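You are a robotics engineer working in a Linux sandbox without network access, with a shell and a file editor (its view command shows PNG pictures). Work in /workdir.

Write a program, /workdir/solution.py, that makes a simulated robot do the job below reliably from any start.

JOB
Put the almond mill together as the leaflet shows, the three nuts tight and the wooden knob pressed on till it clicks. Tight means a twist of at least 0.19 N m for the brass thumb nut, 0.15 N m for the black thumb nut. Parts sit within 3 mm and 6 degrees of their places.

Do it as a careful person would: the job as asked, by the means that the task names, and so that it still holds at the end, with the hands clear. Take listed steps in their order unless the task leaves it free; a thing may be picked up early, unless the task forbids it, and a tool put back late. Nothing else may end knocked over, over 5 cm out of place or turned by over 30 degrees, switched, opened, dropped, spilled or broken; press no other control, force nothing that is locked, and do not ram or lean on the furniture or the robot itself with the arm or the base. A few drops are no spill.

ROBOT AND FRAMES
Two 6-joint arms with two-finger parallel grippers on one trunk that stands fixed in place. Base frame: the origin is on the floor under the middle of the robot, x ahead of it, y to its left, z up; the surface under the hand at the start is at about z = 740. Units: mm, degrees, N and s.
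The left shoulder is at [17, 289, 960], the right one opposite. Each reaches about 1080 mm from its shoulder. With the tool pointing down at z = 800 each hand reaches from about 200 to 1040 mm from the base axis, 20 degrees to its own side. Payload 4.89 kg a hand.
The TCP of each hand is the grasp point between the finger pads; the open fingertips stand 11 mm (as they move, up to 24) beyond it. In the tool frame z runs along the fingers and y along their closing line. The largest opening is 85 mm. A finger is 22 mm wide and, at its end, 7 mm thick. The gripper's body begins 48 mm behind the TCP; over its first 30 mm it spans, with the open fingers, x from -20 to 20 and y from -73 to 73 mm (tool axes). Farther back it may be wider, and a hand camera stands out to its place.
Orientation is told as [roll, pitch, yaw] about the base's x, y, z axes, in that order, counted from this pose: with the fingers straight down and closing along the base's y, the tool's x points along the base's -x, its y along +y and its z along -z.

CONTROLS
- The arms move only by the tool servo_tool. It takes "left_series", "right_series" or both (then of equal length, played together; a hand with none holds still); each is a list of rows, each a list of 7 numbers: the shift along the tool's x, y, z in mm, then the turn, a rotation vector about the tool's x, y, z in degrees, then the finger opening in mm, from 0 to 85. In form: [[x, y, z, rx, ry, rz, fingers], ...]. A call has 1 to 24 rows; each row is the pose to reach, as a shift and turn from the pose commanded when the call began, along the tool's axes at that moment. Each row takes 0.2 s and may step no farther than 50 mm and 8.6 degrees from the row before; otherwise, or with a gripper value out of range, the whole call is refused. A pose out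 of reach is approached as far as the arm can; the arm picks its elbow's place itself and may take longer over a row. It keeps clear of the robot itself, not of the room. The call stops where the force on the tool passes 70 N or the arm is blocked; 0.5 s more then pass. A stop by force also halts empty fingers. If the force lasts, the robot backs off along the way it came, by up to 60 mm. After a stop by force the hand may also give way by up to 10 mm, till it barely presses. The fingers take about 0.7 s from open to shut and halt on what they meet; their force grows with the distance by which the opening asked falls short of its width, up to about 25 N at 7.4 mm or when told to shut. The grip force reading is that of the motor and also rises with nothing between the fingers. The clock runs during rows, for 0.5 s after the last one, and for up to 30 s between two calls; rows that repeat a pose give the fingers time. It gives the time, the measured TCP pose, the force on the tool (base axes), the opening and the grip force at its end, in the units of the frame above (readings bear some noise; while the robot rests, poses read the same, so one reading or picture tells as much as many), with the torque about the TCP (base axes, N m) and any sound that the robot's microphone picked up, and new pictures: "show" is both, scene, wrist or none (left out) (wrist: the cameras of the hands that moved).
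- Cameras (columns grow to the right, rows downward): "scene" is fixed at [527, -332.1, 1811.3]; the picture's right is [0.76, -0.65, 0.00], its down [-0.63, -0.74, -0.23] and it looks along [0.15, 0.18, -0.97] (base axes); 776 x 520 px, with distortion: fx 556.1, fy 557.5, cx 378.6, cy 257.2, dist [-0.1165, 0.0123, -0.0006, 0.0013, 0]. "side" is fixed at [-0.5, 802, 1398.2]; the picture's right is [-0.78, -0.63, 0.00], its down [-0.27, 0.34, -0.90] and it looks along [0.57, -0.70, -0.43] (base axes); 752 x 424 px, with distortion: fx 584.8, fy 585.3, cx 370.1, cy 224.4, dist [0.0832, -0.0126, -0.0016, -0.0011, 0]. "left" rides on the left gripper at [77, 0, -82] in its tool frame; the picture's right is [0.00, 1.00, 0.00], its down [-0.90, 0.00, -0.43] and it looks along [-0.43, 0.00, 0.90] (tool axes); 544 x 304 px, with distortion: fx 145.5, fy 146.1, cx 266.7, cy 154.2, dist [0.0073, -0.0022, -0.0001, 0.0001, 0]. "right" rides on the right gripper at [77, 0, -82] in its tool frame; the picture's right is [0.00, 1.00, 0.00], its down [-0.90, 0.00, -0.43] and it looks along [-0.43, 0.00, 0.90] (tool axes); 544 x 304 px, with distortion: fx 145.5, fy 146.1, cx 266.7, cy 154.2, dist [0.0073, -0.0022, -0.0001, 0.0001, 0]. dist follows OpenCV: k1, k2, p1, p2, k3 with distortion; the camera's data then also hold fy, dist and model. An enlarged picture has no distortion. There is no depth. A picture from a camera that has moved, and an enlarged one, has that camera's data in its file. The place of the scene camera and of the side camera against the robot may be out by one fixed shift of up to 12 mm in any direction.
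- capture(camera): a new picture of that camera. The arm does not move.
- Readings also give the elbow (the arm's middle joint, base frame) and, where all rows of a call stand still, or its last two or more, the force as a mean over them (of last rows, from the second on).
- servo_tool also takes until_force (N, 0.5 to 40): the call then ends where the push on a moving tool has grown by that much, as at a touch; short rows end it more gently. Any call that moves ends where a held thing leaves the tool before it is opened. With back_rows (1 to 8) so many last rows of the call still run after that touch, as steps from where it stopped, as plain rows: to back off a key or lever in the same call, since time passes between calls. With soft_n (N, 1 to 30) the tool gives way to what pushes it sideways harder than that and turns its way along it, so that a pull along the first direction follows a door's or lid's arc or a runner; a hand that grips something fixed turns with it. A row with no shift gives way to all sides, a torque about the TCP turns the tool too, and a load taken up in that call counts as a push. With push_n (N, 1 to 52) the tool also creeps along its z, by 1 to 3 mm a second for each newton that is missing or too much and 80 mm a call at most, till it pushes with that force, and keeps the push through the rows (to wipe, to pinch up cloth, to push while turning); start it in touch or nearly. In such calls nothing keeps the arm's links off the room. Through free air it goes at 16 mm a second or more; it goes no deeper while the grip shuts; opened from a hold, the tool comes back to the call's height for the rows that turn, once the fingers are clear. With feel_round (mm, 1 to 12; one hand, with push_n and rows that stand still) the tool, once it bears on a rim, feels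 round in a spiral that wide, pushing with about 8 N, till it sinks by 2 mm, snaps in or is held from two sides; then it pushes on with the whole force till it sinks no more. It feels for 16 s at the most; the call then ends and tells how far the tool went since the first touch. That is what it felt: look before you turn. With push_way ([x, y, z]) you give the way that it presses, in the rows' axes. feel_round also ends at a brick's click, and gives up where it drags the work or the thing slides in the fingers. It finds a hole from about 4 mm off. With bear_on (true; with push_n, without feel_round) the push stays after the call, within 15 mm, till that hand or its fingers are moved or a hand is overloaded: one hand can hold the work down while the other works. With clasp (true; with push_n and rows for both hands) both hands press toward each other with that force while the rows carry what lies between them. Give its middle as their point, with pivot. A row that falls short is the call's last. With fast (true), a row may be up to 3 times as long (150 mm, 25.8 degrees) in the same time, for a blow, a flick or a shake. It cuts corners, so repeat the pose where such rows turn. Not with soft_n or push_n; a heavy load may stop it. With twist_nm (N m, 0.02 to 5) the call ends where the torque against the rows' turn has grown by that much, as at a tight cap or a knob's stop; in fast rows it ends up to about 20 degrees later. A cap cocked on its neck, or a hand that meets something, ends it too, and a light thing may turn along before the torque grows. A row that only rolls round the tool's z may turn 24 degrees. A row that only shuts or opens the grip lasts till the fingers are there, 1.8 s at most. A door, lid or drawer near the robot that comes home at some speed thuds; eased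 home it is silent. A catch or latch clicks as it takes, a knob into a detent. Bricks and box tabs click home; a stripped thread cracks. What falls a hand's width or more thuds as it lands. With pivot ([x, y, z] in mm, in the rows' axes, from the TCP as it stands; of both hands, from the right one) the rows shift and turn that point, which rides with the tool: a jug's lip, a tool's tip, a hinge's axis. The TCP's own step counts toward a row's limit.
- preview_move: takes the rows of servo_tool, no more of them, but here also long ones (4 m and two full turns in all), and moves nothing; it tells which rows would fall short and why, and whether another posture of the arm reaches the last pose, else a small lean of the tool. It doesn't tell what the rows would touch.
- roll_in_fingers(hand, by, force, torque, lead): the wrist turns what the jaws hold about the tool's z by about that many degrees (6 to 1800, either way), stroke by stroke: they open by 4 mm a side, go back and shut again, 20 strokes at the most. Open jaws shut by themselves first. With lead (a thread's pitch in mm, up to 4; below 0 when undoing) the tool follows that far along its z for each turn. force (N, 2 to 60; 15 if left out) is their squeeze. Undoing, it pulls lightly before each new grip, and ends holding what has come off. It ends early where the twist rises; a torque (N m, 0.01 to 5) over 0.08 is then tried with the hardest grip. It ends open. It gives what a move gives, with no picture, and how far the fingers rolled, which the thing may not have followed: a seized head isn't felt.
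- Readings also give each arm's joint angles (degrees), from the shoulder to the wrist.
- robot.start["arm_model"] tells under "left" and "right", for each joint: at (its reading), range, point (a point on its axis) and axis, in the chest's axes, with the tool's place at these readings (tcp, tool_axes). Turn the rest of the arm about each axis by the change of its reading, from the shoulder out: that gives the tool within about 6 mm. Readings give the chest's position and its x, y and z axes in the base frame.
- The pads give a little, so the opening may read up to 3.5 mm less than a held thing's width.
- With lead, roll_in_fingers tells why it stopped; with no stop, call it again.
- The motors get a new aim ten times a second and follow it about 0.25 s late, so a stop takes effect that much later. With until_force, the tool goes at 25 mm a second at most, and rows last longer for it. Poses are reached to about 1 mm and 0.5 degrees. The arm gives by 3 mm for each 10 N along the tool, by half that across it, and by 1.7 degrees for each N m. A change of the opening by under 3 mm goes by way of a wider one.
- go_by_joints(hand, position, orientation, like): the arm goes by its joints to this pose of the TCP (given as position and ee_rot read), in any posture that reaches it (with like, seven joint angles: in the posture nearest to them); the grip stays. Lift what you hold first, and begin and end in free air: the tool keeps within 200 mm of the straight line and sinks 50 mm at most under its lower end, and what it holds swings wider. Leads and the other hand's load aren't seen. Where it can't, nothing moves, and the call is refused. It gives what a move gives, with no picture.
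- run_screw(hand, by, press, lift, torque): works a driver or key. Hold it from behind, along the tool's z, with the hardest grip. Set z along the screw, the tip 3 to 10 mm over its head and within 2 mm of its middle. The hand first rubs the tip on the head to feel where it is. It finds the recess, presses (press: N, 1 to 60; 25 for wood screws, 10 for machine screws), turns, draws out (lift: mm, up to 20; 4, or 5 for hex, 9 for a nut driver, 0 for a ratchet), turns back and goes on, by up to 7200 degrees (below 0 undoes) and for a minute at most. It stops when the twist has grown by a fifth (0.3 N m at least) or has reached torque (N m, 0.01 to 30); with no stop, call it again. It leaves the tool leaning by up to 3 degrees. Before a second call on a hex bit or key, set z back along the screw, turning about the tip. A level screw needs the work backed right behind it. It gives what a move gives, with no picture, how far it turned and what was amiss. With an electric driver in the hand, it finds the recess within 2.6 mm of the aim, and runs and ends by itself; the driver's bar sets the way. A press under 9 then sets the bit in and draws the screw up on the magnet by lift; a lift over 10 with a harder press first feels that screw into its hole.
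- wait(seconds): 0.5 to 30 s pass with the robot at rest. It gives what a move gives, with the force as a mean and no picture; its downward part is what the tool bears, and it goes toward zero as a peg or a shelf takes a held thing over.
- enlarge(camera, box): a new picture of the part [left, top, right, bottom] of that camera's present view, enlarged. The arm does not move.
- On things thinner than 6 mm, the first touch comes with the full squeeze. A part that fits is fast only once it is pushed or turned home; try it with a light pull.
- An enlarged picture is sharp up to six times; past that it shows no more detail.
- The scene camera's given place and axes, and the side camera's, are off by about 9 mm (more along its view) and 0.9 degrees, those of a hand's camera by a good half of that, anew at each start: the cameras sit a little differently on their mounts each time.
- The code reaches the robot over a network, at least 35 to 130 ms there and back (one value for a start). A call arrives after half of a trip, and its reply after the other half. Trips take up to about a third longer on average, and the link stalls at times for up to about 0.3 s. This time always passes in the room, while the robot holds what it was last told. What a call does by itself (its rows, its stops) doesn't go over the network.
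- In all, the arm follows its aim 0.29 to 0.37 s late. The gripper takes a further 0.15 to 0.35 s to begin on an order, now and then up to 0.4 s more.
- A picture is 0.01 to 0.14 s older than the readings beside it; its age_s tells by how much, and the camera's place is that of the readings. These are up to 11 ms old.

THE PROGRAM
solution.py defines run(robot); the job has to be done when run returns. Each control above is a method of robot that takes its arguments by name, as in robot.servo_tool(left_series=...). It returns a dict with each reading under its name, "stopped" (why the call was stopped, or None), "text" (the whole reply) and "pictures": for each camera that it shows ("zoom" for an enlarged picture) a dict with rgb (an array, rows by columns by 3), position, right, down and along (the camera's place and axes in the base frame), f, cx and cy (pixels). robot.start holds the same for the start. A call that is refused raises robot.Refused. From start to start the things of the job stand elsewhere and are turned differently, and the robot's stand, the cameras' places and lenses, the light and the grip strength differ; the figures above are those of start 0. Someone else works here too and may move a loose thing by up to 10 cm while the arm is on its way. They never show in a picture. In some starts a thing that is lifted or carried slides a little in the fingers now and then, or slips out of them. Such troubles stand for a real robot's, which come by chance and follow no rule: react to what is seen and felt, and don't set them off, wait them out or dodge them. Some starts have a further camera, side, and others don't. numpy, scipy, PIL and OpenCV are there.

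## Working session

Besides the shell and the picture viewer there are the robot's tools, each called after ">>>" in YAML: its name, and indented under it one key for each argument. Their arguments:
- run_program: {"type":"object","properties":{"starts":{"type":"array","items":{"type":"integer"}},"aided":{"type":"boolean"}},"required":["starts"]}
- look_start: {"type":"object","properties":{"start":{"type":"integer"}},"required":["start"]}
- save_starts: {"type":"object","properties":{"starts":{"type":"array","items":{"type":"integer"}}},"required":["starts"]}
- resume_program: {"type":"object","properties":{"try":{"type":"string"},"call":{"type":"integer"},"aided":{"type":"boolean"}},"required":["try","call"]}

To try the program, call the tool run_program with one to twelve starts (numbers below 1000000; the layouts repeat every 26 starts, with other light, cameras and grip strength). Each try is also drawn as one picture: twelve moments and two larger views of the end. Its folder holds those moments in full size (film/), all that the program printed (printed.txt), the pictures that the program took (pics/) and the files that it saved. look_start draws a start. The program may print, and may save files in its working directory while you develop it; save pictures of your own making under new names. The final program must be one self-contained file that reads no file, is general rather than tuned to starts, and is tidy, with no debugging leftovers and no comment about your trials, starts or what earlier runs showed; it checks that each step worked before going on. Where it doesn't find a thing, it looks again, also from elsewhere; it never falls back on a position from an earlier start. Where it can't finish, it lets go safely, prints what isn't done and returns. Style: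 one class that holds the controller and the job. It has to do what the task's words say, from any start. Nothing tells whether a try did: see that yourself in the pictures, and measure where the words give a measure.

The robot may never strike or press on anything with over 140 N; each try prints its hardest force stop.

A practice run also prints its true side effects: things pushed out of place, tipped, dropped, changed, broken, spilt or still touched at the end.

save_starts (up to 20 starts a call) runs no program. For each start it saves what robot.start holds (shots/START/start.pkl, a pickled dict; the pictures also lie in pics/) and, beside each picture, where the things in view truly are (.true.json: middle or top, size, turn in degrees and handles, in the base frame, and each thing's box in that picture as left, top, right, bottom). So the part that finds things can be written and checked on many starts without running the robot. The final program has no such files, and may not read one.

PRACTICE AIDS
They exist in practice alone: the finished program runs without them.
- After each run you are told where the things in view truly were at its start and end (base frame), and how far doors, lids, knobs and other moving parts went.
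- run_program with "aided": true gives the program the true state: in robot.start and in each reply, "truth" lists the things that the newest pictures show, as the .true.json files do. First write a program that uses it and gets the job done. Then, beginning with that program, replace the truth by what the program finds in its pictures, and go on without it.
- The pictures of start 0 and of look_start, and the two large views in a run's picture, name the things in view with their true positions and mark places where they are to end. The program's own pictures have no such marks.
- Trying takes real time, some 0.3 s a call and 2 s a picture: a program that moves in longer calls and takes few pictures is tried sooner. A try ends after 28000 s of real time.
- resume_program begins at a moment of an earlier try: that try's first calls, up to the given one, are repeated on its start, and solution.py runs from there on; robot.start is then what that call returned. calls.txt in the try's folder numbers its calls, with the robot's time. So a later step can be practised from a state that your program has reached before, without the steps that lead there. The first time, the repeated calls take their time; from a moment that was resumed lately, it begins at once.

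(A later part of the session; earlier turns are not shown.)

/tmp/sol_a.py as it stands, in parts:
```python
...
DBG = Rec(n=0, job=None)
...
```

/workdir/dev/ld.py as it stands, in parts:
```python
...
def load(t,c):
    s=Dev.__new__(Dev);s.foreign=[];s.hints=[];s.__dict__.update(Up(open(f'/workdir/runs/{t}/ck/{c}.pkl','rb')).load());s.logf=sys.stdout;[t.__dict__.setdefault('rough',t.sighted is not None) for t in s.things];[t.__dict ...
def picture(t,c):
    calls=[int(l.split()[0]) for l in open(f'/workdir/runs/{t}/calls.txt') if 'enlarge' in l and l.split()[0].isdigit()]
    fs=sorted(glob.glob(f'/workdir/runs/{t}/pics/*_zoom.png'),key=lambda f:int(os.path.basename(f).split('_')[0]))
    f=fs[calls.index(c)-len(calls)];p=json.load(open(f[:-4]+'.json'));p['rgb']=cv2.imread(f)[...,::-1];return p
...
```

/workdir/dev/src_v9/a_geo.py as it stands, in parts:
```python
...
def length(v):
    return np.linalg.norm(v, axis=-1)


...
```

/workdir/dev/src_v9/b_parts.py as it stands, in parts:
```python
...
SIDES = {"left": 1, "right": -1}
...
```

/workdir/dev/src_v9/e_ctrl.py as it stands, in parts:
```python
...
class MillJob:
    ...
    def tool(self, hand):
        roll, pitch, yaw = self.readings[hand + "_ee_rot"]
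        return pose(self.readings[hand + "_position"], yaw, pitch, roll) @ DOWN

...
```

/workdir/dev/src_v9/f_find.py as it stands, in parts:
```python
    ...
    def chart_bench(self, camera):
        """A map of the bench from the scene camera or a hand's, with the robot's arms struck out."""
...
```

```bash
cd /workdir/runs/036_start50; ls | head; ls pics | head -20; cat ../../dev/ld.py; cat ../../dev/sr.py; cat ../../dev/m.py
```

```text
calls.txt
ck
film
film.png
fit
log.txt
pics
printed.txt
solution.py
000_left.json
000_left.png
000_right.json
000_right.png
000_scene.json
000_scene.png
000_side.json
000_side.png
003_zoom.json
003_zoom.png
005_zoom.json
005_zoom.png
006_zoom.json
006_zoom.png
007_zoom.json
007_zoom.png
008_zoom.json
008_zoom.png
009_zoom.json
009_zoom.png
"load a checkpoint offline: s=load(try,call)"
import os,sys
exec(open('/workdir/solution.py').read())
def load(t,c):
    s=Dev.__new__(Dev);s.foreign=[];s.hints=[];s.__dict__.update(Up(open(f'/workdir/runs/{t}/ck/{c}.pkl','rb')).load());s.logf=sys.stdout;[t.__dict__.setdefault('rough',t.sighted is not None) for t in s.things];[t.__dict__.setdefault('tried',[]) for t in s.things];return s
def picture(t,c):
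    calls=[int(l.split()[0]) for l in open(f'/workdir/runs/{t}/calls.txt') if 'enlarge' in l and l.split()[0].isdigit()]
    fs=sorted(glob.glob(f'/workdir/runs/{t}/pics/*_zoom.png'),key=lambda f:int(os.path.basename(f).split('_')[0]))
    f=fs[calls.index(c)-len(calls)];p=json.load(open(f[:-4]+'.json'));p['rgb']=cv2.imread(f)[...,::-1];return p
def replay(t,c):
    "state just after enlarge call c; its look() returns that picture"
    s=load(t,c-1);p=picture(t,c);s.n=c
    s.call=lambda *a,**k:dict(pictures={'zoom':p});s.hand=min(SIDES,key=lambda h:length((s.tool(h)@s.mount[h])[:3,3]-p['position']))
    s.view=s.look(s.hand,np.zeros((1,3)),0);s.p=p;return s
def tpose(s,kind,near=None):
    c=[truth_pose(t) for t in load(s.t,s.n).readings['truth'] if t['name']==kind.name];return c
"sr.py TRY FIRSTCALL: replays a survey offline (FIRSTCALL = its first enlarge call); overlay -> a.png"
exec(open('/workdir/dev/ld.py').read())
def resurvey(t,c,show=True):
    s=load(t,c-1); pics=[picture(t,c+k) for k in range(9)]; truth=load(t,c+8).readings.get('truth') or []
    s.call=lambda *a,**k:dict(pictures={'zoom':pics.pop(0)}); s.park=lambda h:None; s.locate_mill=lambda at:print('body',None if at is None else at[:3,3]); s.say=print
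    keep={}; cb=s.chart_bench
    def chart_bench(cam):
        keep['c']=cb(cam); keep['m']=keep['c'].marks.copy(); return keep['c']
    s.chart_bench=chart_bench; DBG.job=None
    t0=time.time(); s.survey(); ch=keep['c']; print('time',round(time.time()-t0,1))
    im=ch.rgb[...,::-1].astype(np.uint8).copy()
    im[ch.marks>0]=im[ch.marks>0]//2+np.array([127,0,127],np.uint8)
    print('hints',[(h.kind.name,apply(h.pose,h.kind.form.middle),h.pose[:3,2]) for h in s.hints]); s.things+=[s.sight(h) for h in s.hints]
    for th in s.things:
        if th.sighted is None: continue
        mid=apply(th.pose,th.kind.form.middle); near=[x for x in truth if x['name']==th.kind.name]
        d=min([length(mid[:2]-x['centre'][:2]) for x in near],default=-1)
        if d>14 or d<0 or th.pose[2,2]<.9: print('  ',th.kind.name,mid.round(),'off',round(d,1),'z.z',th.pose[2,2].round(2),[(x['centre'],x['tilt']) for x in near])
        cv2.polylines(im,[np.int32(outline(ch,apply(th.sighted,th.kind.form.skin)))],True,(0,255,0))
    for th in s.strangers: cv2.polylines(im,[np.int32(outline(ch,apply(th.sighted,th.kind.form.skin*[1,1,0])))],True,(0,0,255))
    if show: cv2.imwrite('/workdir/dev/a.png',im[200:1250,:1600])
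    return s,ch
if __name__=='__main__': resurvey(sys.argv[1],int(sys.argv[2]))
import sys,glob
from u import *
# m.py out cols files...
fs=[f for a in sys.argv[2:] for f in sorted(glob.glob(a))]
cv2.imwrite('/workdir/dev/a.png',grid([cv2.imread(f) for f in fs],int(sys.argv[1])))
```

View /workdir/runs/036_start50/film.png

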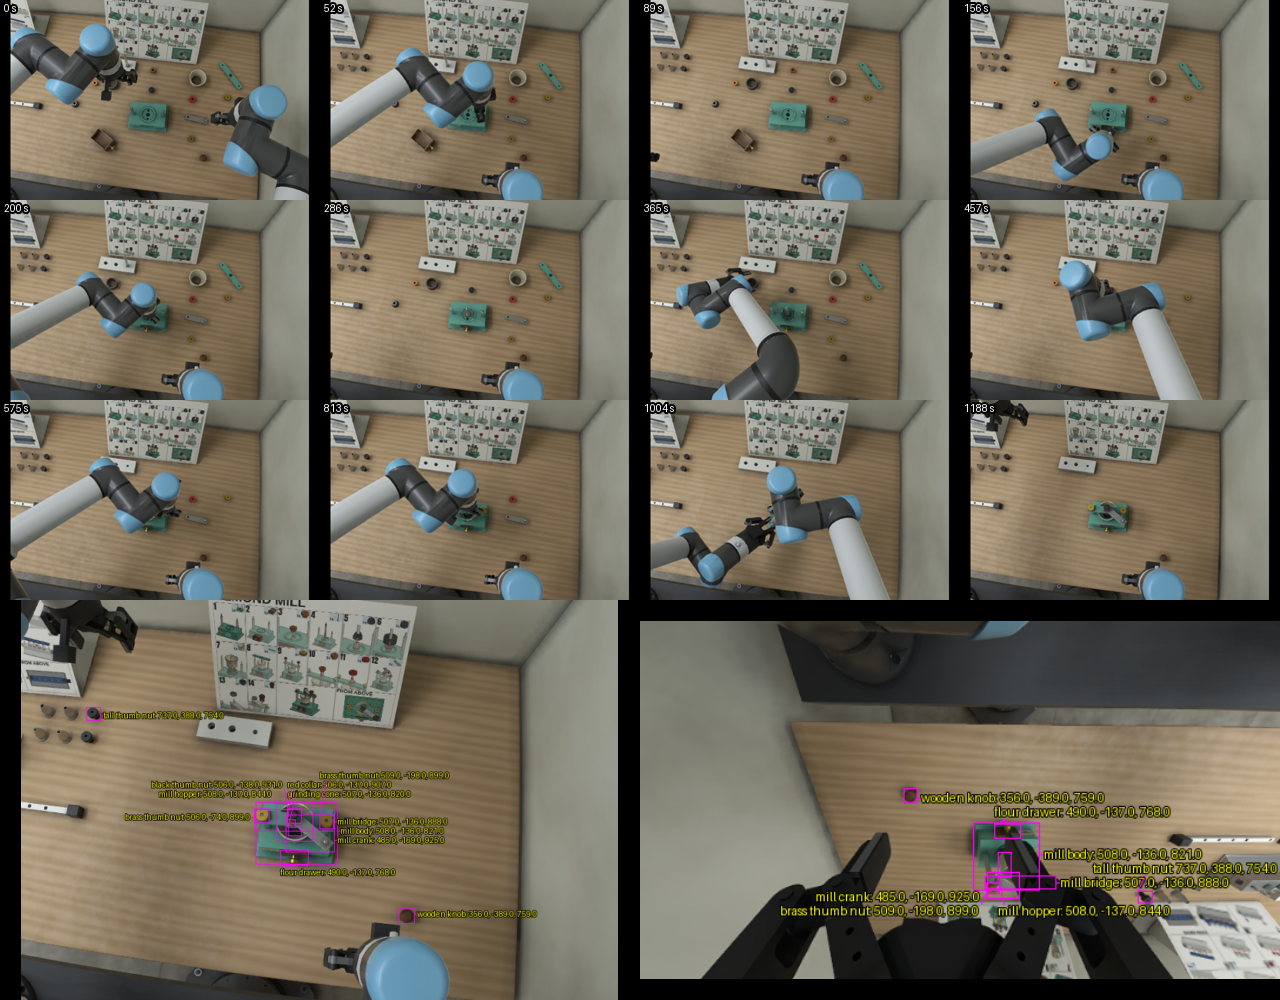

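```bash
cd /workdir/dev; export OMP_NUM_THREADS=1; grep -n "chart_bench" ../runs/036_start50/log.txt | cut -c1-120 | awk 'NR%9==1'; python3 sr.py 036_start50 $(grep "chart_bench" ../runs/036_start50/log.txt | head -1 | cut -d' ' -f1)
```

```text
3:3 t5 survey/chart_bench enlarge    
910:564 t1073 fit_knob/bring/loose/search_for/chart_bench enlarge    
921:575 t1081 fit_knob/bring/loose/search_for/chart_bench enlarge    
932:586 t1090 fit_knob/bring/loose/search_for/chart_bench enlarge    
943:597 t1099 fit_knob/bring/loose/search_for/chart_bench enlarge    
954:607 t1105 survey/chart_bench enlarge    
976:620 t1117 fit_knob/bring/loose/search_for/chart_bench enlarge    
987:631 t1125 fit_knob/bring/loose/search_for/chart_bench enlarge    
998:642 t1134 fit_knob/bring/loose/search_for/chart_bench enlarge    
1009:653 t1143 fit_knob/bring/loose/search_for/chart_bench enlarge    
1020:663 t1149 survey/chart_bench enlarge    
1042:676 t1161 fit_knob/bring/loose/search_for/chart_bench enlarge    
1053:687 t1169 fit_knob/bring/loose/search_for/chart_bench enlarge    
1064:698 t1178 fit_knob/bring/loose/search_for/chart_bench enlarge    
1075:709 t1188 fit_knob/bring/loose/search_for/chart_bench enlarge    
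survey ['mill body', 'wooden knob'] []
body [ 494.98 -139.01  740.  ]
time 31.3
hints []
   mill bridge [ 740. -499.  744.] off -1 z.z 1.0 []
   mill hopper [ 692. -338.  766.] off -1 z.z 1.0 []
   mill crank [ 512. -354.  752.] off -1 z.z 1.0 []
   grinding ring [623.  49. 755.] off -1 z.z 1.0 []
   grinding cone [509. 202. 751.] off -1 z.z 1.0 []
   parts block [720.  40. 750.] off -1 z.z 1.0 []
   mill spindle [719. -10. 816.] off -1 z.z 1.0 []
   red collar [ 601. -327.  746.] off -1 z.z 1.0 []
   bronze bush [618. 130. 748.] off -1 z.z 1.0 []
   brass thumb nut [ 420. -339.  747.] off -1 z.z 1.0 []
   flour drawer [361.  36. 760.] off -1 z.z 1.0 []
   bronze bush [ 715. -130.  748.] off -1 z.z 1.0 []
   brass thumb nut [ 629. -488.  747.] off -1 z.z 1.0 []
   black thumb nut [ 619. -137.  750.] off -1 z.z 1.0 []
```

View /workdir/dev/a.png

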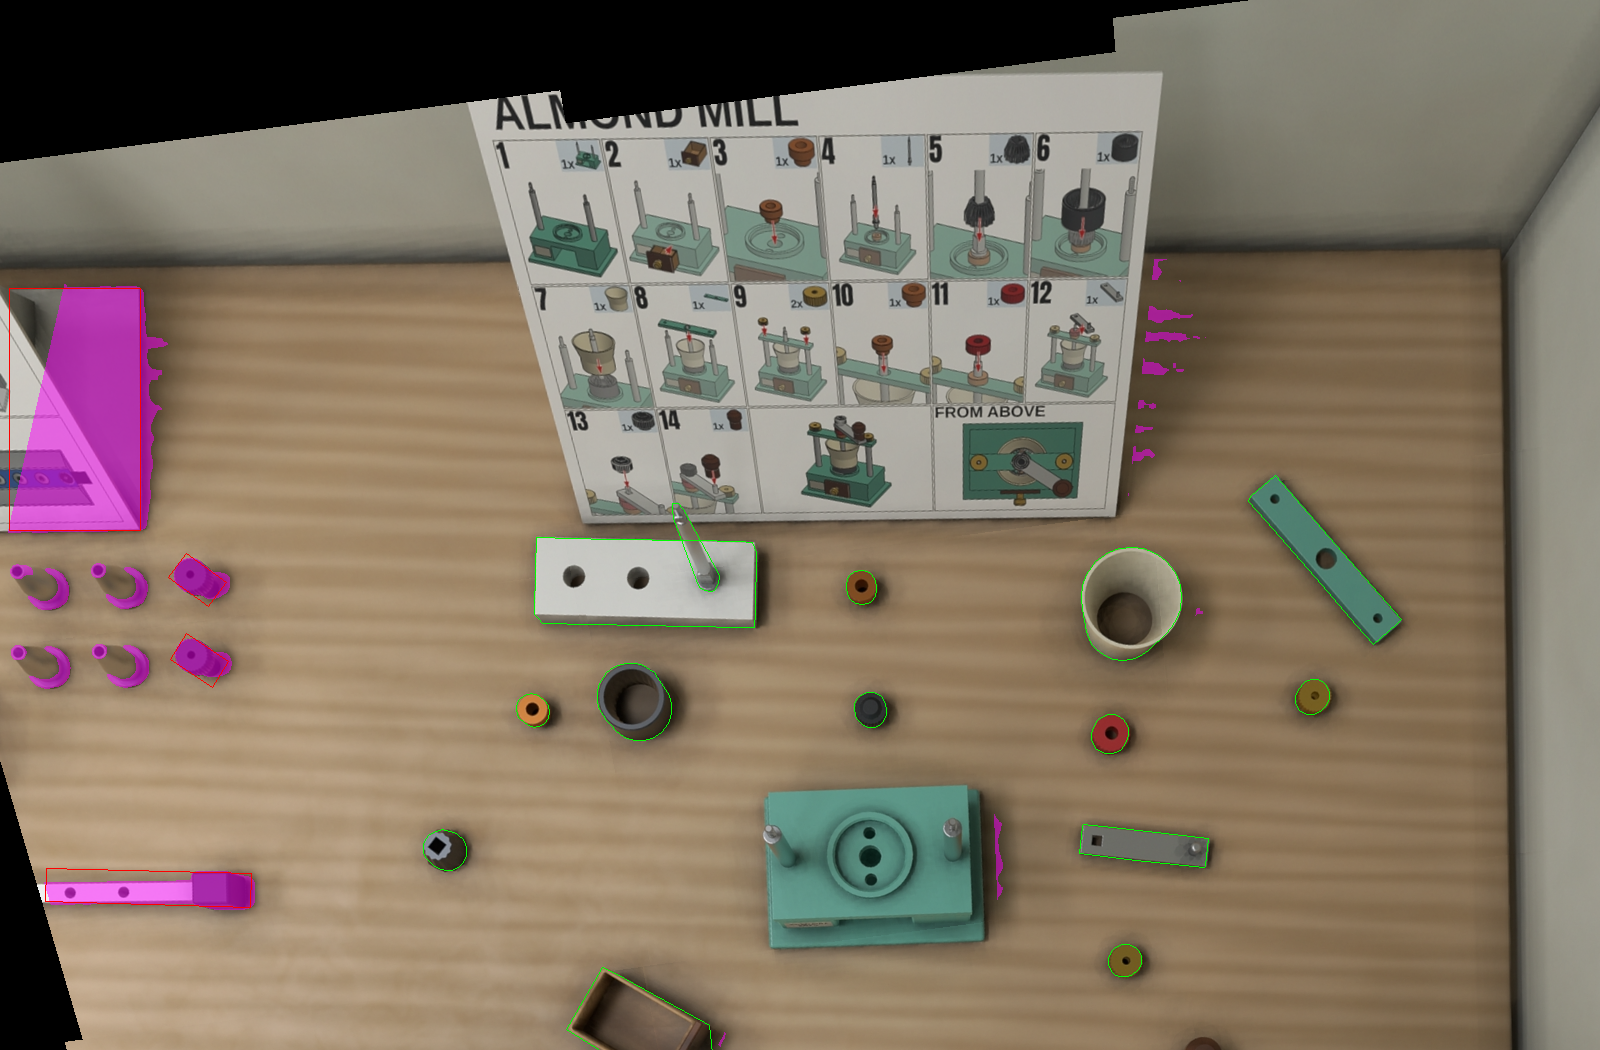

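```bash
cd /workdir/dev; export OMP_NUM_THREADS=1; cat > t19.py <<'E'
exec(open('/workdir/dev/ld.py').read())
def chart(t,c,cam):
    s=load(t,c-1); pics=[picture(t,c+k) for k in range(9)]
    s.call=lambda *a,**k:dict(pictures={'zoom':pics.pop(0)}); DBG.job=None
    if cam is None: cam=min(SIDES,key=lambda h:length((s.tool(h)@s.mount[h])[:3,3]-pics[0]['position']))
    return s,s.chart_bench(cam)
def show(ch):
    im=ch.rgb[...,::-1].astype(np.uint8).copy()
    im[ch.marks>0]=im[ch.marks>0]//2+np.array([127,0,127],np.uint8)
    im[ch.marks==0]=im[ch.marks==0]//2+np.array([0,60,0],np.uint8)
    return im
if __name__=='__main__':
    t=sys.argv[1]; ims=[]
    for k,c in enumerate(map(int,sys.argv[2:])):
        s,ch=chart(t,c,'scene' if k==0 else None); print(ch.camera[:3,3]); ims.append(cv2.resize(show(ch),None,fx=.45,fy=.45,interpolation=cv2.INTER_AREA))
    cv2.imwrite('a.png',np.vstack([np.hstack(ims[:2]),np.hstack(ims[2:4])]))
E
python3 t19.py 036_start50 3 564 575 586
```

```text
[ 291.6 -201.1 1835.6]
[ 517.96 -217.4  1190.4 ]
[ 529.46  126.1  1170.97]
[ 678.42 -415.3  1191.64]
```

View /workdir/dev/a.png

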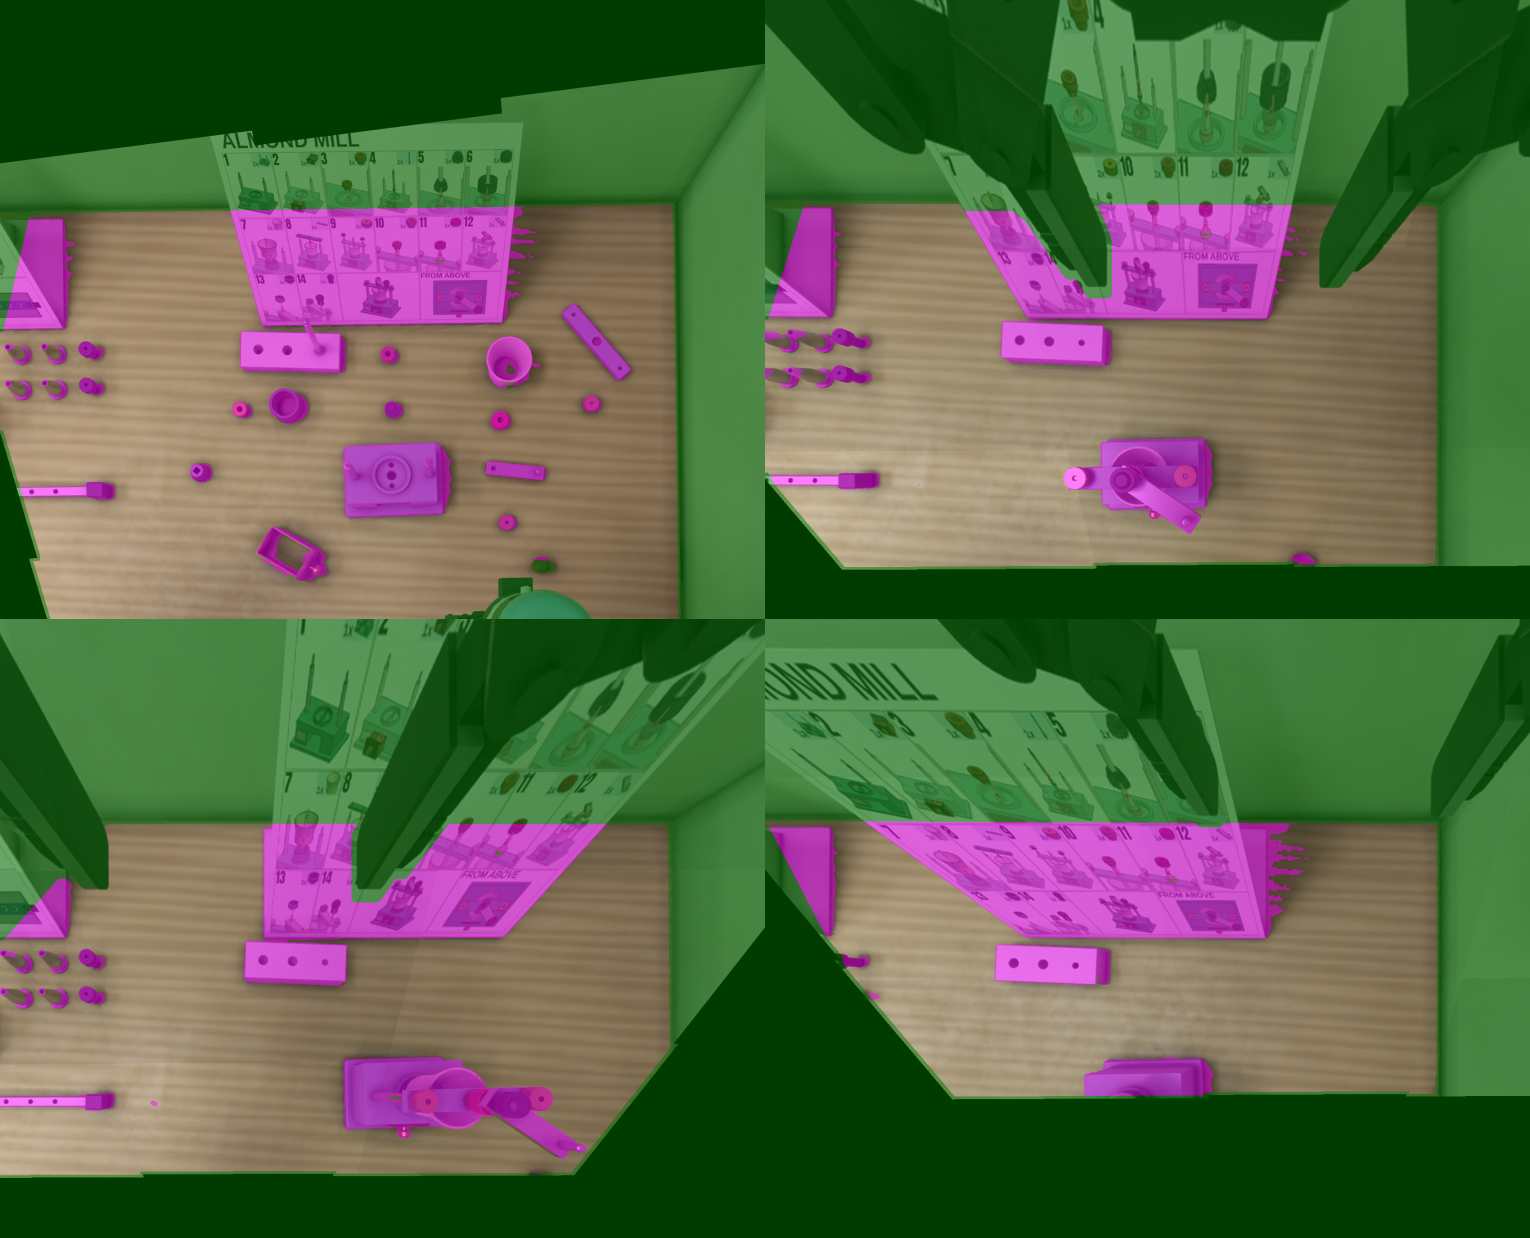

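```bash
cd /workdir/runs/036_start51; grep -v "^  fit" log.txt | sed -n '/^8[0-9] t/,/^175 t/p' | cut -c1-230 | grep -v chart_bench
```

```text
80 t187 fit_drawer/shut_drawer/travel   R [781.5, 28.6, 828.4] [-0.3, 0.0, 178.6] F[-0.5, -0.7, -0.3] T[0.02, 0.01, -0.02] w30.2  
81 t187 fit_drawer/shut_drawer/find_drawer/find_mill/look enlarge    
82 t187 fit_drawer/shut_drawer/find_drawer/look enlarge    
  drawer [-35.02  -0.     0.02   0.02   0.     0.54] 0.6793893129770993
83 t189 fit_drawer/shut_drawer/close_on   R [778.4, 28.9, 803.4] [0.2, 0.0, 178.5] F[0.2, 0.1, -0.2] T[-0.02, -0.04, -0.01] w30.2  
84 t191 fit_drawer/shut_drawer/close_on/touch  {'until_force': 8} R [781.4, 27.6, 782.9] [0.1, 0.0, 179.0] F[0.2, 0.5, -0.1] T[0.04, -0.01, -0.02] w30.2  
85 t192 fit_drawer/shut_drawer/close_on/set_fingers   R [781.5, 28.3, 783.1] [0.1, 0.0, 179.0] F[0.1, 0.4, 0.9] T[0.01, -0.05, -0.01] w17.6  
86 t193 fit_drawer/shut_drawer/tare wait {'seconds': 0.5}   
87 t196 fit_drawer/shut_drawer/press_home/advance/touch  {'until_force': 6} R [749.7, 29.1, 783.3] [0.1, 0.0, 179.0] F[0.4, 1.0, 0.3] T[-0.06, -0.02, -0.01] w17.6  
88 t197 fit_drawer/shut_drawer/press_home/probe   R [746.4, 29.2, 783.2] [0.1, 0.1, 179.2] F[2.1, 0.2, -0.3] T[-0.03, -0.05, 0.1] w17.6  
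89 t198 fit_drawer/shut_drawer/press_home/probe   R [746.4, 29.2, 783.3] [0.1, 0.2, 179.1] F[6.5, 0.9, 0.2] T[0.03, -0.03, 0.07] w17.6  
90 t200 fit_drawer/shut_drawer/press_home/probe   R [746.3, 29.2, 783.3] [0.1, 0.5, 179.0] F[10.3, -1.1, -0.2] T[0.02, -0.11, 0.03] w17.6  
91 t202 fit_drawer/shut_drawer/let_go/set_fingers   R [746.3, 29.2, 783.2] [0.1, 0.5, 179.0] F[-0.4, 0.0, 0.0] T[-0.01, 0.0, 0.04] w24.4  
92 t203 fit_drawer/shut_drawer/let_go   R [743.2, 28.1, 829.2] [0.1, 0.0, 179.0] F[0.1, -0.5, -0.6] T[-0.02, -0.01, 0.0] w24.4  
93 t203 fit_drawer/shut_drawer/find_drawer/find_mill/look enlarge    
94 t203 fit_drawer/shut_drawer/find_drawer/look enlarge    
  drawer [ 0.34 -0.03  0.   -0.   -0.05 -0.2 ] 0.5684210526315789
done the drawer 94 203
95 t214 <lambda>/stack/lower_onto/bring/fetch/take/travel   R [787.6, 94.4, 811.3] [-0.3, -45.0, 105.4] F[0.1, 0.1, 1.0] T[-0.04, 0.01, 0.01] w35.1  
96 t214 <lambda>/stack/lower_onto/bring/fetch/take/find_loose/look enlarge    
97 t222 <lambda>/stack/lower_onto/bring/fetch/take/park/travel   R [480.1, -133.7, 1059.2] [13.7, -4.7, 32.5] F[-0.5, 0.0, -0.3] T[0.03, -0.01, 0.0] w35.1  
98 t225 <lambda>/stack/lower_onto/bring/fetch/take/park/travel   R [273.0, -289.8, 1063.7] [-0.2, 0.0, 0.1] F[0.7, 0.1, 0.6] T[0.02, -0.01, -0.02] w35.1  
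99 t229 <lambda>/stack/lower_onto/bring/fetch/take/travel   L [781.7, 100.5, 816.7] [-0.6, 1.0, -124.7] F[0.0, 0.1, 0.4] T[0.0, 0.03, 0.01] w36.1  
100 t229 <lambda>/stack/lower_onto/bring/fetch/take/find_loose/look enlarge    
101 t230 <lambda>/stack/lower_onto/bring/fetch/take/close_on   L [782.8, 96.3, 796.0] [0.4, 1.6, -123.1] F[0.5, 0.3, -0.1] T[-0.01, -0.01, 0.0] w36.1  
102 t232 <lambda>/stack/lower_onto/bring/fetch/take/close_on/touch  {'until_force': 8} L [784.4, 95.2, 775.0] [0.0, 1.4, -123.1] F[0.6, -0.3, 0.6] T[0.01, -0.02, 0.01] w36.1  
103 t233 mbda>/stack/lower_onto/bring/fetch/take/close_on/set_fingers   L [784.5, 95.4, 774.8] [0.3, 0.9, -123.1] F[-1.0, 0.4, 0.5] T[0.01, 0.01, -0.01] w23.9  
104 t235 <lambda>/stack/lower_onto/bring/fetch/take/lift   L [784.2, 96.4, 810.2] [0.3, 0.9, -123.1] F[0.0, -0.9, 0.0] T[0.01, 0.01, 0.02] w23.9  
105 t235 mbda>/stack/lower_onto/bring/fetch/take/lift/check_hold/look enlarge    
  hold bronze bush [ 0.68 -0.    0.03  0.    0.06  0.  ] 0.78 [ 1.47 -0.01 -0.52  0.01 -1.32 -0.  ] 0.82 
106 t240 <lambda>/stack/lower_onto/bring/hold_over/travel   L [712.4, 56.8, 942.8] [28.9, -32.1, -47.4] F[0.9, -0.1, -1.4] T[0.0, 0.0, 0.06] w23.9  
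107 t243 <lambda>/stack/lower_onto/bring/hold_over/travel   L [663.4, 30.9, 852.0] [-0.1, -60.4, -1.3] F[0.3, 0.5, -1.1] T[0.03, -0.01, -0.02] w23.9  
108 t243 <lambda>/stack/lower_onto/bring/hold_over/find_mill/look enlarge    
109 t243 <lambda>/stack/lower_onto/bring/hold_over/check_hold/look enlarge    
  hold bronze bush [ 0.16 -0.    0.01  0.   -0.09  0.  ] 0.89 [ 0.77 -0.01 -0.48  0.01 -1.54 -0.  ] 0.91 
110 t245 <lambda>/stack/lower_onto/bring/hold_over/tare wait {'seconds': 0.5}   
111 t246 <lambda>/stack/lower_onto   L [663.3, 30.2, 834.1] [0.0, -60.3, -1.3] F[0.6, 0.1, -0.1] T[0.01, 0.03, -0.01] w23.9  
112 t247 <lambda>/stack/lower_onto/feel_past/aim   L [663.3, 30.2, 834.2] [0.0, -60.3, -1.3] F[-0.2, 0.1, 0.1] T[-0.01, 0.02, 0.01] w23.9  
113 t248 <lambda>/stack/lower_onto/feel_past/aim   L [664.4, 30.1, 830.1] [-0.1, -60.3, -1.3] F[0.3, -0.9, 0.2] T[0.01, -0.01, 0.01] w23.9  
114 t249 <lambda>/stack/lower_onto/feel_past/aim   L [663.3, 31.3, 831.7] [0.0, -60.3, -1.3] F[0.4, -0.2, 0.1] T[0.01, 0.0, -0.01] w23.9  
115 t250 <lambda>/stack/lower_onto/feel_past/aim   L [664.3, 29.5, 830.3] [0.0, -60.3, -1.3] F[-0.3, -0.2, -1.1] T[0.01, 0.02, -0.01] w23.9  
116 t251 <lambda>/stack/lower_onto/feel_past/aim   L [664.6, 30.6, 830.9] [0.0, -60.3, -1.3] F[-0.3, -0.1, -0.7] T[0.02, -0.01, 0.0] w23.9  
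117 t253 <lambda>/stack/lower_onto/feel_past/probe   L [664.5, 30.6, 826.2] [0.0, -60.3, -1.4] F[0.8, 0.8, -0.5] T[0.01, 0.02, 0.06] w23.9  
118 t254 <lambda>/stack/lower_onto/feel_past/probe   L [663.7, 30.8, 824.1] [0.0, -60.4, -1.3] F[1.4, 0.1, 0.7] T[0.03, -0.04, 0.0] w23.9  
119 t256 <lambda>/stack/lower_onto/press_home/probe   L [664.0, 31.0, 821.0] [-0.2, -60.5, -1.3] F[0.3, -1.6, 3.8] T[0.03, -0.02, 0.02] w23.9  
120 t258 <lambda>/stack/lower_onto/let_go/set_fingers   L [664.1, 31.0, 821.0] [0.0, -60.4, -1.4] F[-1.4, 0.1, 0.2] T[0.02, -0.02, 0.05] w29.9  
121 t259 <lambda>/stack/lower_onto/let_go   L [663.9, 31.3, 862.6] [0.0, -60.3, -1.4] F[0.3, 0.1, 0.1] T[0.01, 0.01, -0.04] w29.9  
122 t259 <lambda>/stack/check_seated/look enlarge    
  seen bronze bush [ 0.46  1.19 -0.01  0.02  0.19  0.  ] 0.9 79 
done the lower bush 122 259
123 t263 <lambda>/stack/lower_onto/bring/fetch/take/travel   L [793.2, 159.2, 942.0] [0.0, 0.2, 9.7] F[0.1, 0.2, 0.2] T[0.01, 0.01, 0.0] w22.1  
124 t263 <lambda>/stack/lower_onto/bring/fetch/take/find_loose/look enlarge    
125 t294 <lambda>/stack/lower_onto/bring/fetch/take/close_on   L [791.9, 156.5, 917.6] [0.0, 0.1, 10.2] F[0.6, 0.3, 0.0] T[-0.04, -0.01, -0.02] w22.1  
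126 t297 <lambda>/stack/lower_onto/bring/fetch/take/close_on/touch  {'until_force': 8} L [791.5, 155.9, 861.5] [0.0, 0.1, 9.7] F[-1.1, -0.1, 0.1] T[0.03, 0.01, -0.01] w22.1  
127 t299 mbda>/stack/lower_onto/bring/fetch/take/close_on/set_fingers   L [791.5, 155.9, 861.4] [0.0, 0.1, 9.7] F[-0.9, 0.1, 1.1] T[0.0, -0.04, 0.0] w10.1  
128 t300 <lambda>/stack/lower_onto/bring/fetch/take/lift   L [791.1, 156.2, 895.9] [0.0, 0.1, 9.7] F[-0.3, -0.2, -1.2] T[-0.02, -0.05, -0.02] w10.1  
129 t300 mbda>/stack/lower_onto/bring/fetch/take/lift/check_hold/look enlarge    
  hold mill spindle [ 0.02  0.01 -0.   -0.01  0.05 -0.87] 0.68 [-0.67  0.02  1.46 -0.05  0.12 -1.09] 0.77 
130 t303 <lambda>/stack/lower_onto/bring/hold_over/travel   L [678.2, 30.0, 946.5] [0.1, -0.3, -25.0] F[0.2, 0.2, -1.1] T[0.03, 0.02, 0.01] w10.1  
131 t303 <lambda>/stack/lower_onto/bring/hold_over/find_mill/look enlarge    
132 t303 <lambda>/stack/lower_onto/bring/hold_over/check_hold/look enlarge    
  hold mill spindle [ 0.22 -0.    0.01 -0.    0.03 -0.83] 0.77 [-1.51 -0.03  2.5  -0.04  0.46 -0.82] 0.83 
133 t306 <lambda>/stack/lower_onto/bring/hold_over/tare wait {'seconds': 0.5}   
134 t306 <lambda>/stack/lower_onto   L [679.4, 30.5, 928.4] [-0.2, 0.2, -26.0] F[-0.6, 0.5, -1.3] T[-0.03, -0.01, 0.02] w10.1  
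135 t308 <lambda>/stack/lower_onto/feel_past/advance/touch  {'until_force': 6} L [679.2, 30.7, 926.1] [-0.2, 0.2, -26.0] F[1.1, 0.1, -0.6] T[0.07, -0.03, -0.02] w10.1  
136 t308 <lambda>/stack/lower_onto/feel_past/aim   L [678.3, 29.5, 925.0] [0.5, -0.1, -26.0] F[0.8, 0.6, -1.4] T[-0.04, 0.02, 0.04] w10.1  
137 t310 <lambda>/stack/lower_onto/feel_past/aim   L [679.1, 29.4, 922.8] [0.5, 0.0, -26.0] F[-0.7, -0.3, -0.2] T[0.01, 0.06, 0.0] w10.1  
138 t311 <lambda>/stack/lower_onto/feel_past/aim   L [677.6, 29.0, 924.0] [0.5, -0.1, -26.0] F[-0.5, 0.7, -0.8] T[-0.02, -0.05, -0.01] w10.1  
139 t312 <lambda>/stack/lower_onto/feel_past/aim   L [677.6, 30.0, 922.7] [0.5, -0.1, -26.0] F[0.3, -0.1, -0.5] T[0.01, -0.01, -0.02] w10.1  
140 t313 <lambda>/stack/lower_onto/feel_past/aim   L [678.3, 29.3, 923.7] [0.5, -0.1, -26.0] F[-0.2, -0.6, -0.6] T[0.01, 0.0, 0.01] w10.1  
141 t314 <lambda>/stack/lower_onto/feel_past/probe   L [678.5, 29.2, 918.9] [0.5, -0.1, -26.0] F[-1.0, -0.5, -0.2] T[-0.01, -0.03, 0.02] w10.1  
142 t316 <lambda>/stack/lower_onto/feel_past/probe   L [678.1, 29.0, 916.6] [0.4, 0.0, -26.0] F[-1.2, 1.6, -1.1] T[0.12, -0.02, -0.04] w10.1  
143 t317 <lambda>/stack/lower_onto/press_home/advance/touch  {'until_force': 6} L [678.2, 29.2, 909.7] [0.3, -0.1, -26.0] F[0.3, 0.7, -0.6] T[0.05, 0.0, 0.0] w10.1  
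144 t318 <lambda>/stack/lower_onto/press_home/probe   L [678.4, 29.2, 908.3] [0.2, -0.2, -26.0] F[-1.1, 0.8, 7.7] T[0.06, 0.12, 0.01] w10.1  
  at 144 <lambda>/stack/lower_onto/press_home
145 t321 withdraw/back_out/touch  {'until_force': 10} L [676.7, 30.0, 944.0] [0.2, -0.2, -26.0] F[0.0, -0.4, -1.3] T[0.0, -0.02, -0.02] w10.1  
146 t328 withdraw/put_back/put_down/travel   L [466.6, -21.3, 943.7] [12.4, 66.0, -76.6] F[0.4, -0.5, -0.8] T[-0.06, -0.02, 0.0] w10.1  
147 t329 withdraw/put_back/put_down/travel   L [481.9, -41.2, 818.1] [-5.7, 75.1, -95.8] F[0.6, -0.7, -1.4] T[-0.05, 0.01, -0.01] w10.1  
148 t329 withdraw/put_back/put_down/check_hold/look enlarge    
  hold mill spindle [ 0.23  0.01  0.03 -0.01 -0.07 -0.89] 0.8 [-1.43  0.06  3.22 -0.01  0.16 -0.71] 0.88 
149 t332 withdraw/put_back/put_down/touch  {'until_force': 6} L [478.2, -44.8, 783.0] [-9.5, 74.8, -100.0] F[0.2, 0.3, -0.8] T[-0.03, 0.01, 0.01] w10.1  
150 t334 withdraw/put_back/put_down/touch  {'until_force': 4} L [479.9, -44.2, 773.2] [-9.8, 75.1, -100.2] F[-0.6, -1.1, 1.0] T[0.13, 0.05, 0.02] w10.1  
151 t335 withdraw/put_back/put_down/let_go/set_fingers   L [480.0, -44.2, 773.3] [-9.5, 74.6, -99.9] F[0.7, 0.7, -0.5] T[0.02, 0.01, -0.03] w16.4  
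152 t336 withdraw/put_back/put_down/let_go   L [480.1, -44.2, 822.7] [-9.4, 74.5, -99.8] F[0.2, 0.3, -0.3] T[0.01, 0.0, 0.01] w16.4  
153 t341 withdraw/park/travel   L [279.1, 273.6, 1050.3] [3.8, 0.4, -4.2] F[0.0, 0.1, 0.3] T[-0.03, -0.02, -0.02] w16.4  
154 t342 withdraw/park/travel   L [270.4, 288.8, 1060.3] [-0.2, -0.2, -0.2] F[0.0, -0.3, 0.2] T[0.02, 0.02, 0.03] w16.4  
survey [] []
164 t366 <lambda>/stack/lower_onto/bring/fetch/take/travel   L [480.7, -34.0, 812.5] [-0.2, 18.2, -88.7] F[-0.7, 1.1, -0.8] T[-0.03, 0.0, -0.02] w22.1  
165 t366 <lambda>/stack/lower_onto/bring/fetch/take/find_loose/look enlarge    
166 t379 <lambda>/stack/lower_onto/bring/fetch/take/close_on   L [482.3, -34.1, 791.4] [-0.2, 17.9, -89.6] F[0.1, -0.4, 0.7] T[0.01, 0.01, -0.02] w22.1  
167 t380 <lambda>/stack/lower_onto/bring/fetch/take/close_on/touch  {'until_force': 8} L [480.9, -35.8, 770.4] [0.2, 18.0, -89.4] F[0.4, 0.3, -0.1] T[0.03, 0.0, -0.02] w22.1  
168 t382 mbda>/stack/lower_onto/bring/fetch/take/close_on/set_fingers   L [480.9, -35.7, 770.4] [0.3, 18.0, -89.5] F[-0.5, -0.1, -0.3] T[-0.01, -0.01, -0.01] w9.5  
169 t383 <lambda>/stack/lower_onto/bring/fetch/take/lift   L [480.7, -35.6, 805.7] [0.3, 17.9, -89.4] F[0.2, -0.5, 0.3] T[0.03, -0.03, 0.02] w5.2  
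170 t383 mbda>/stack/lower_onto/bring/fetch/take/lift/check_hold/look enlarge    
  hold mill spindle [0.1  0.13 0.   0.27 0.06 0.08] 0.29 [ -6.38   0.02   8.99   0.04 -12.35   0.02] 0.6 
171 t383 mbda>/stack/lower_onto/bring/fetch/take/lift/check_hold/look enlarge    
  hold mill spindle [0.15 0.07 0.01 0.16 0.08 0.04] 0.34 [ -4.29  -0.09   8.95  -0.11 -14.36  -0.06] 0.71 
  hold mill spindle [ 20.43  -0.08   9.68  -0.15 -41.19  -0.11] 0.57 [ 17.1   -0.02  15.07  -0.04 -39.51  -0.03] 0.62 
  hold mill spindle [ 12.37  -0.15  -1.63  -0.26 -29.92  -0.16] 0.68 [ 10.23  -0.15  -0.67  -0.12 -28.06  -0.12] 0.71 
  hold mill spindle [ -9.06  -0.23  19.04  -0.45 -10.13  -0.17] 0.71 [ -9.44  -0.21  24.88  -0.22 -10.04  -0.11] 0.79 
  hold mill spindle [-13.99  -0.21  34.71  -0.4   -5.55  -0.13] 0.78 [-17.26  -0.1   41.24  -0.12  -1.71  -0.04] 0.81 
  slid mill spindle 171 [ -6.38   0.02   8.99   0.04 -12.35   0.02] 0.6
172 t388 <lambda>/stack/lower_onto/bring/fetch/take/lift/touch  {'until_force': 4} L [480.5, -35.5, 805.5] [0.3, 18.0, -89.4] F[-1.0, -0.3, -0.2] T[-0.01, 0.01, 0.0] w0.2 stopped in row 1 (left hand): the held thing left the tool;
  at 172 <lambda>/stack/lower_onto/bring/fetch/take/lift/touch/line/play/check_load
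173 t390 withdraw/back_out/touch  {'until_force': 10} L [480.7, -35.4, 846.0] [0.3, 17.9, -89.4] F[0.2, -0.7, 0.4] T[-0.02, 0.0, 0.01] w0.2  
174 t394 withdraw/park/travel   L [270.2, 289.7, 1059.2] [0.1, -0.1, 0.0] F[-0.6, -0.3, 0.3] T[0.02, -0.02, -0.01] w0.2  
```

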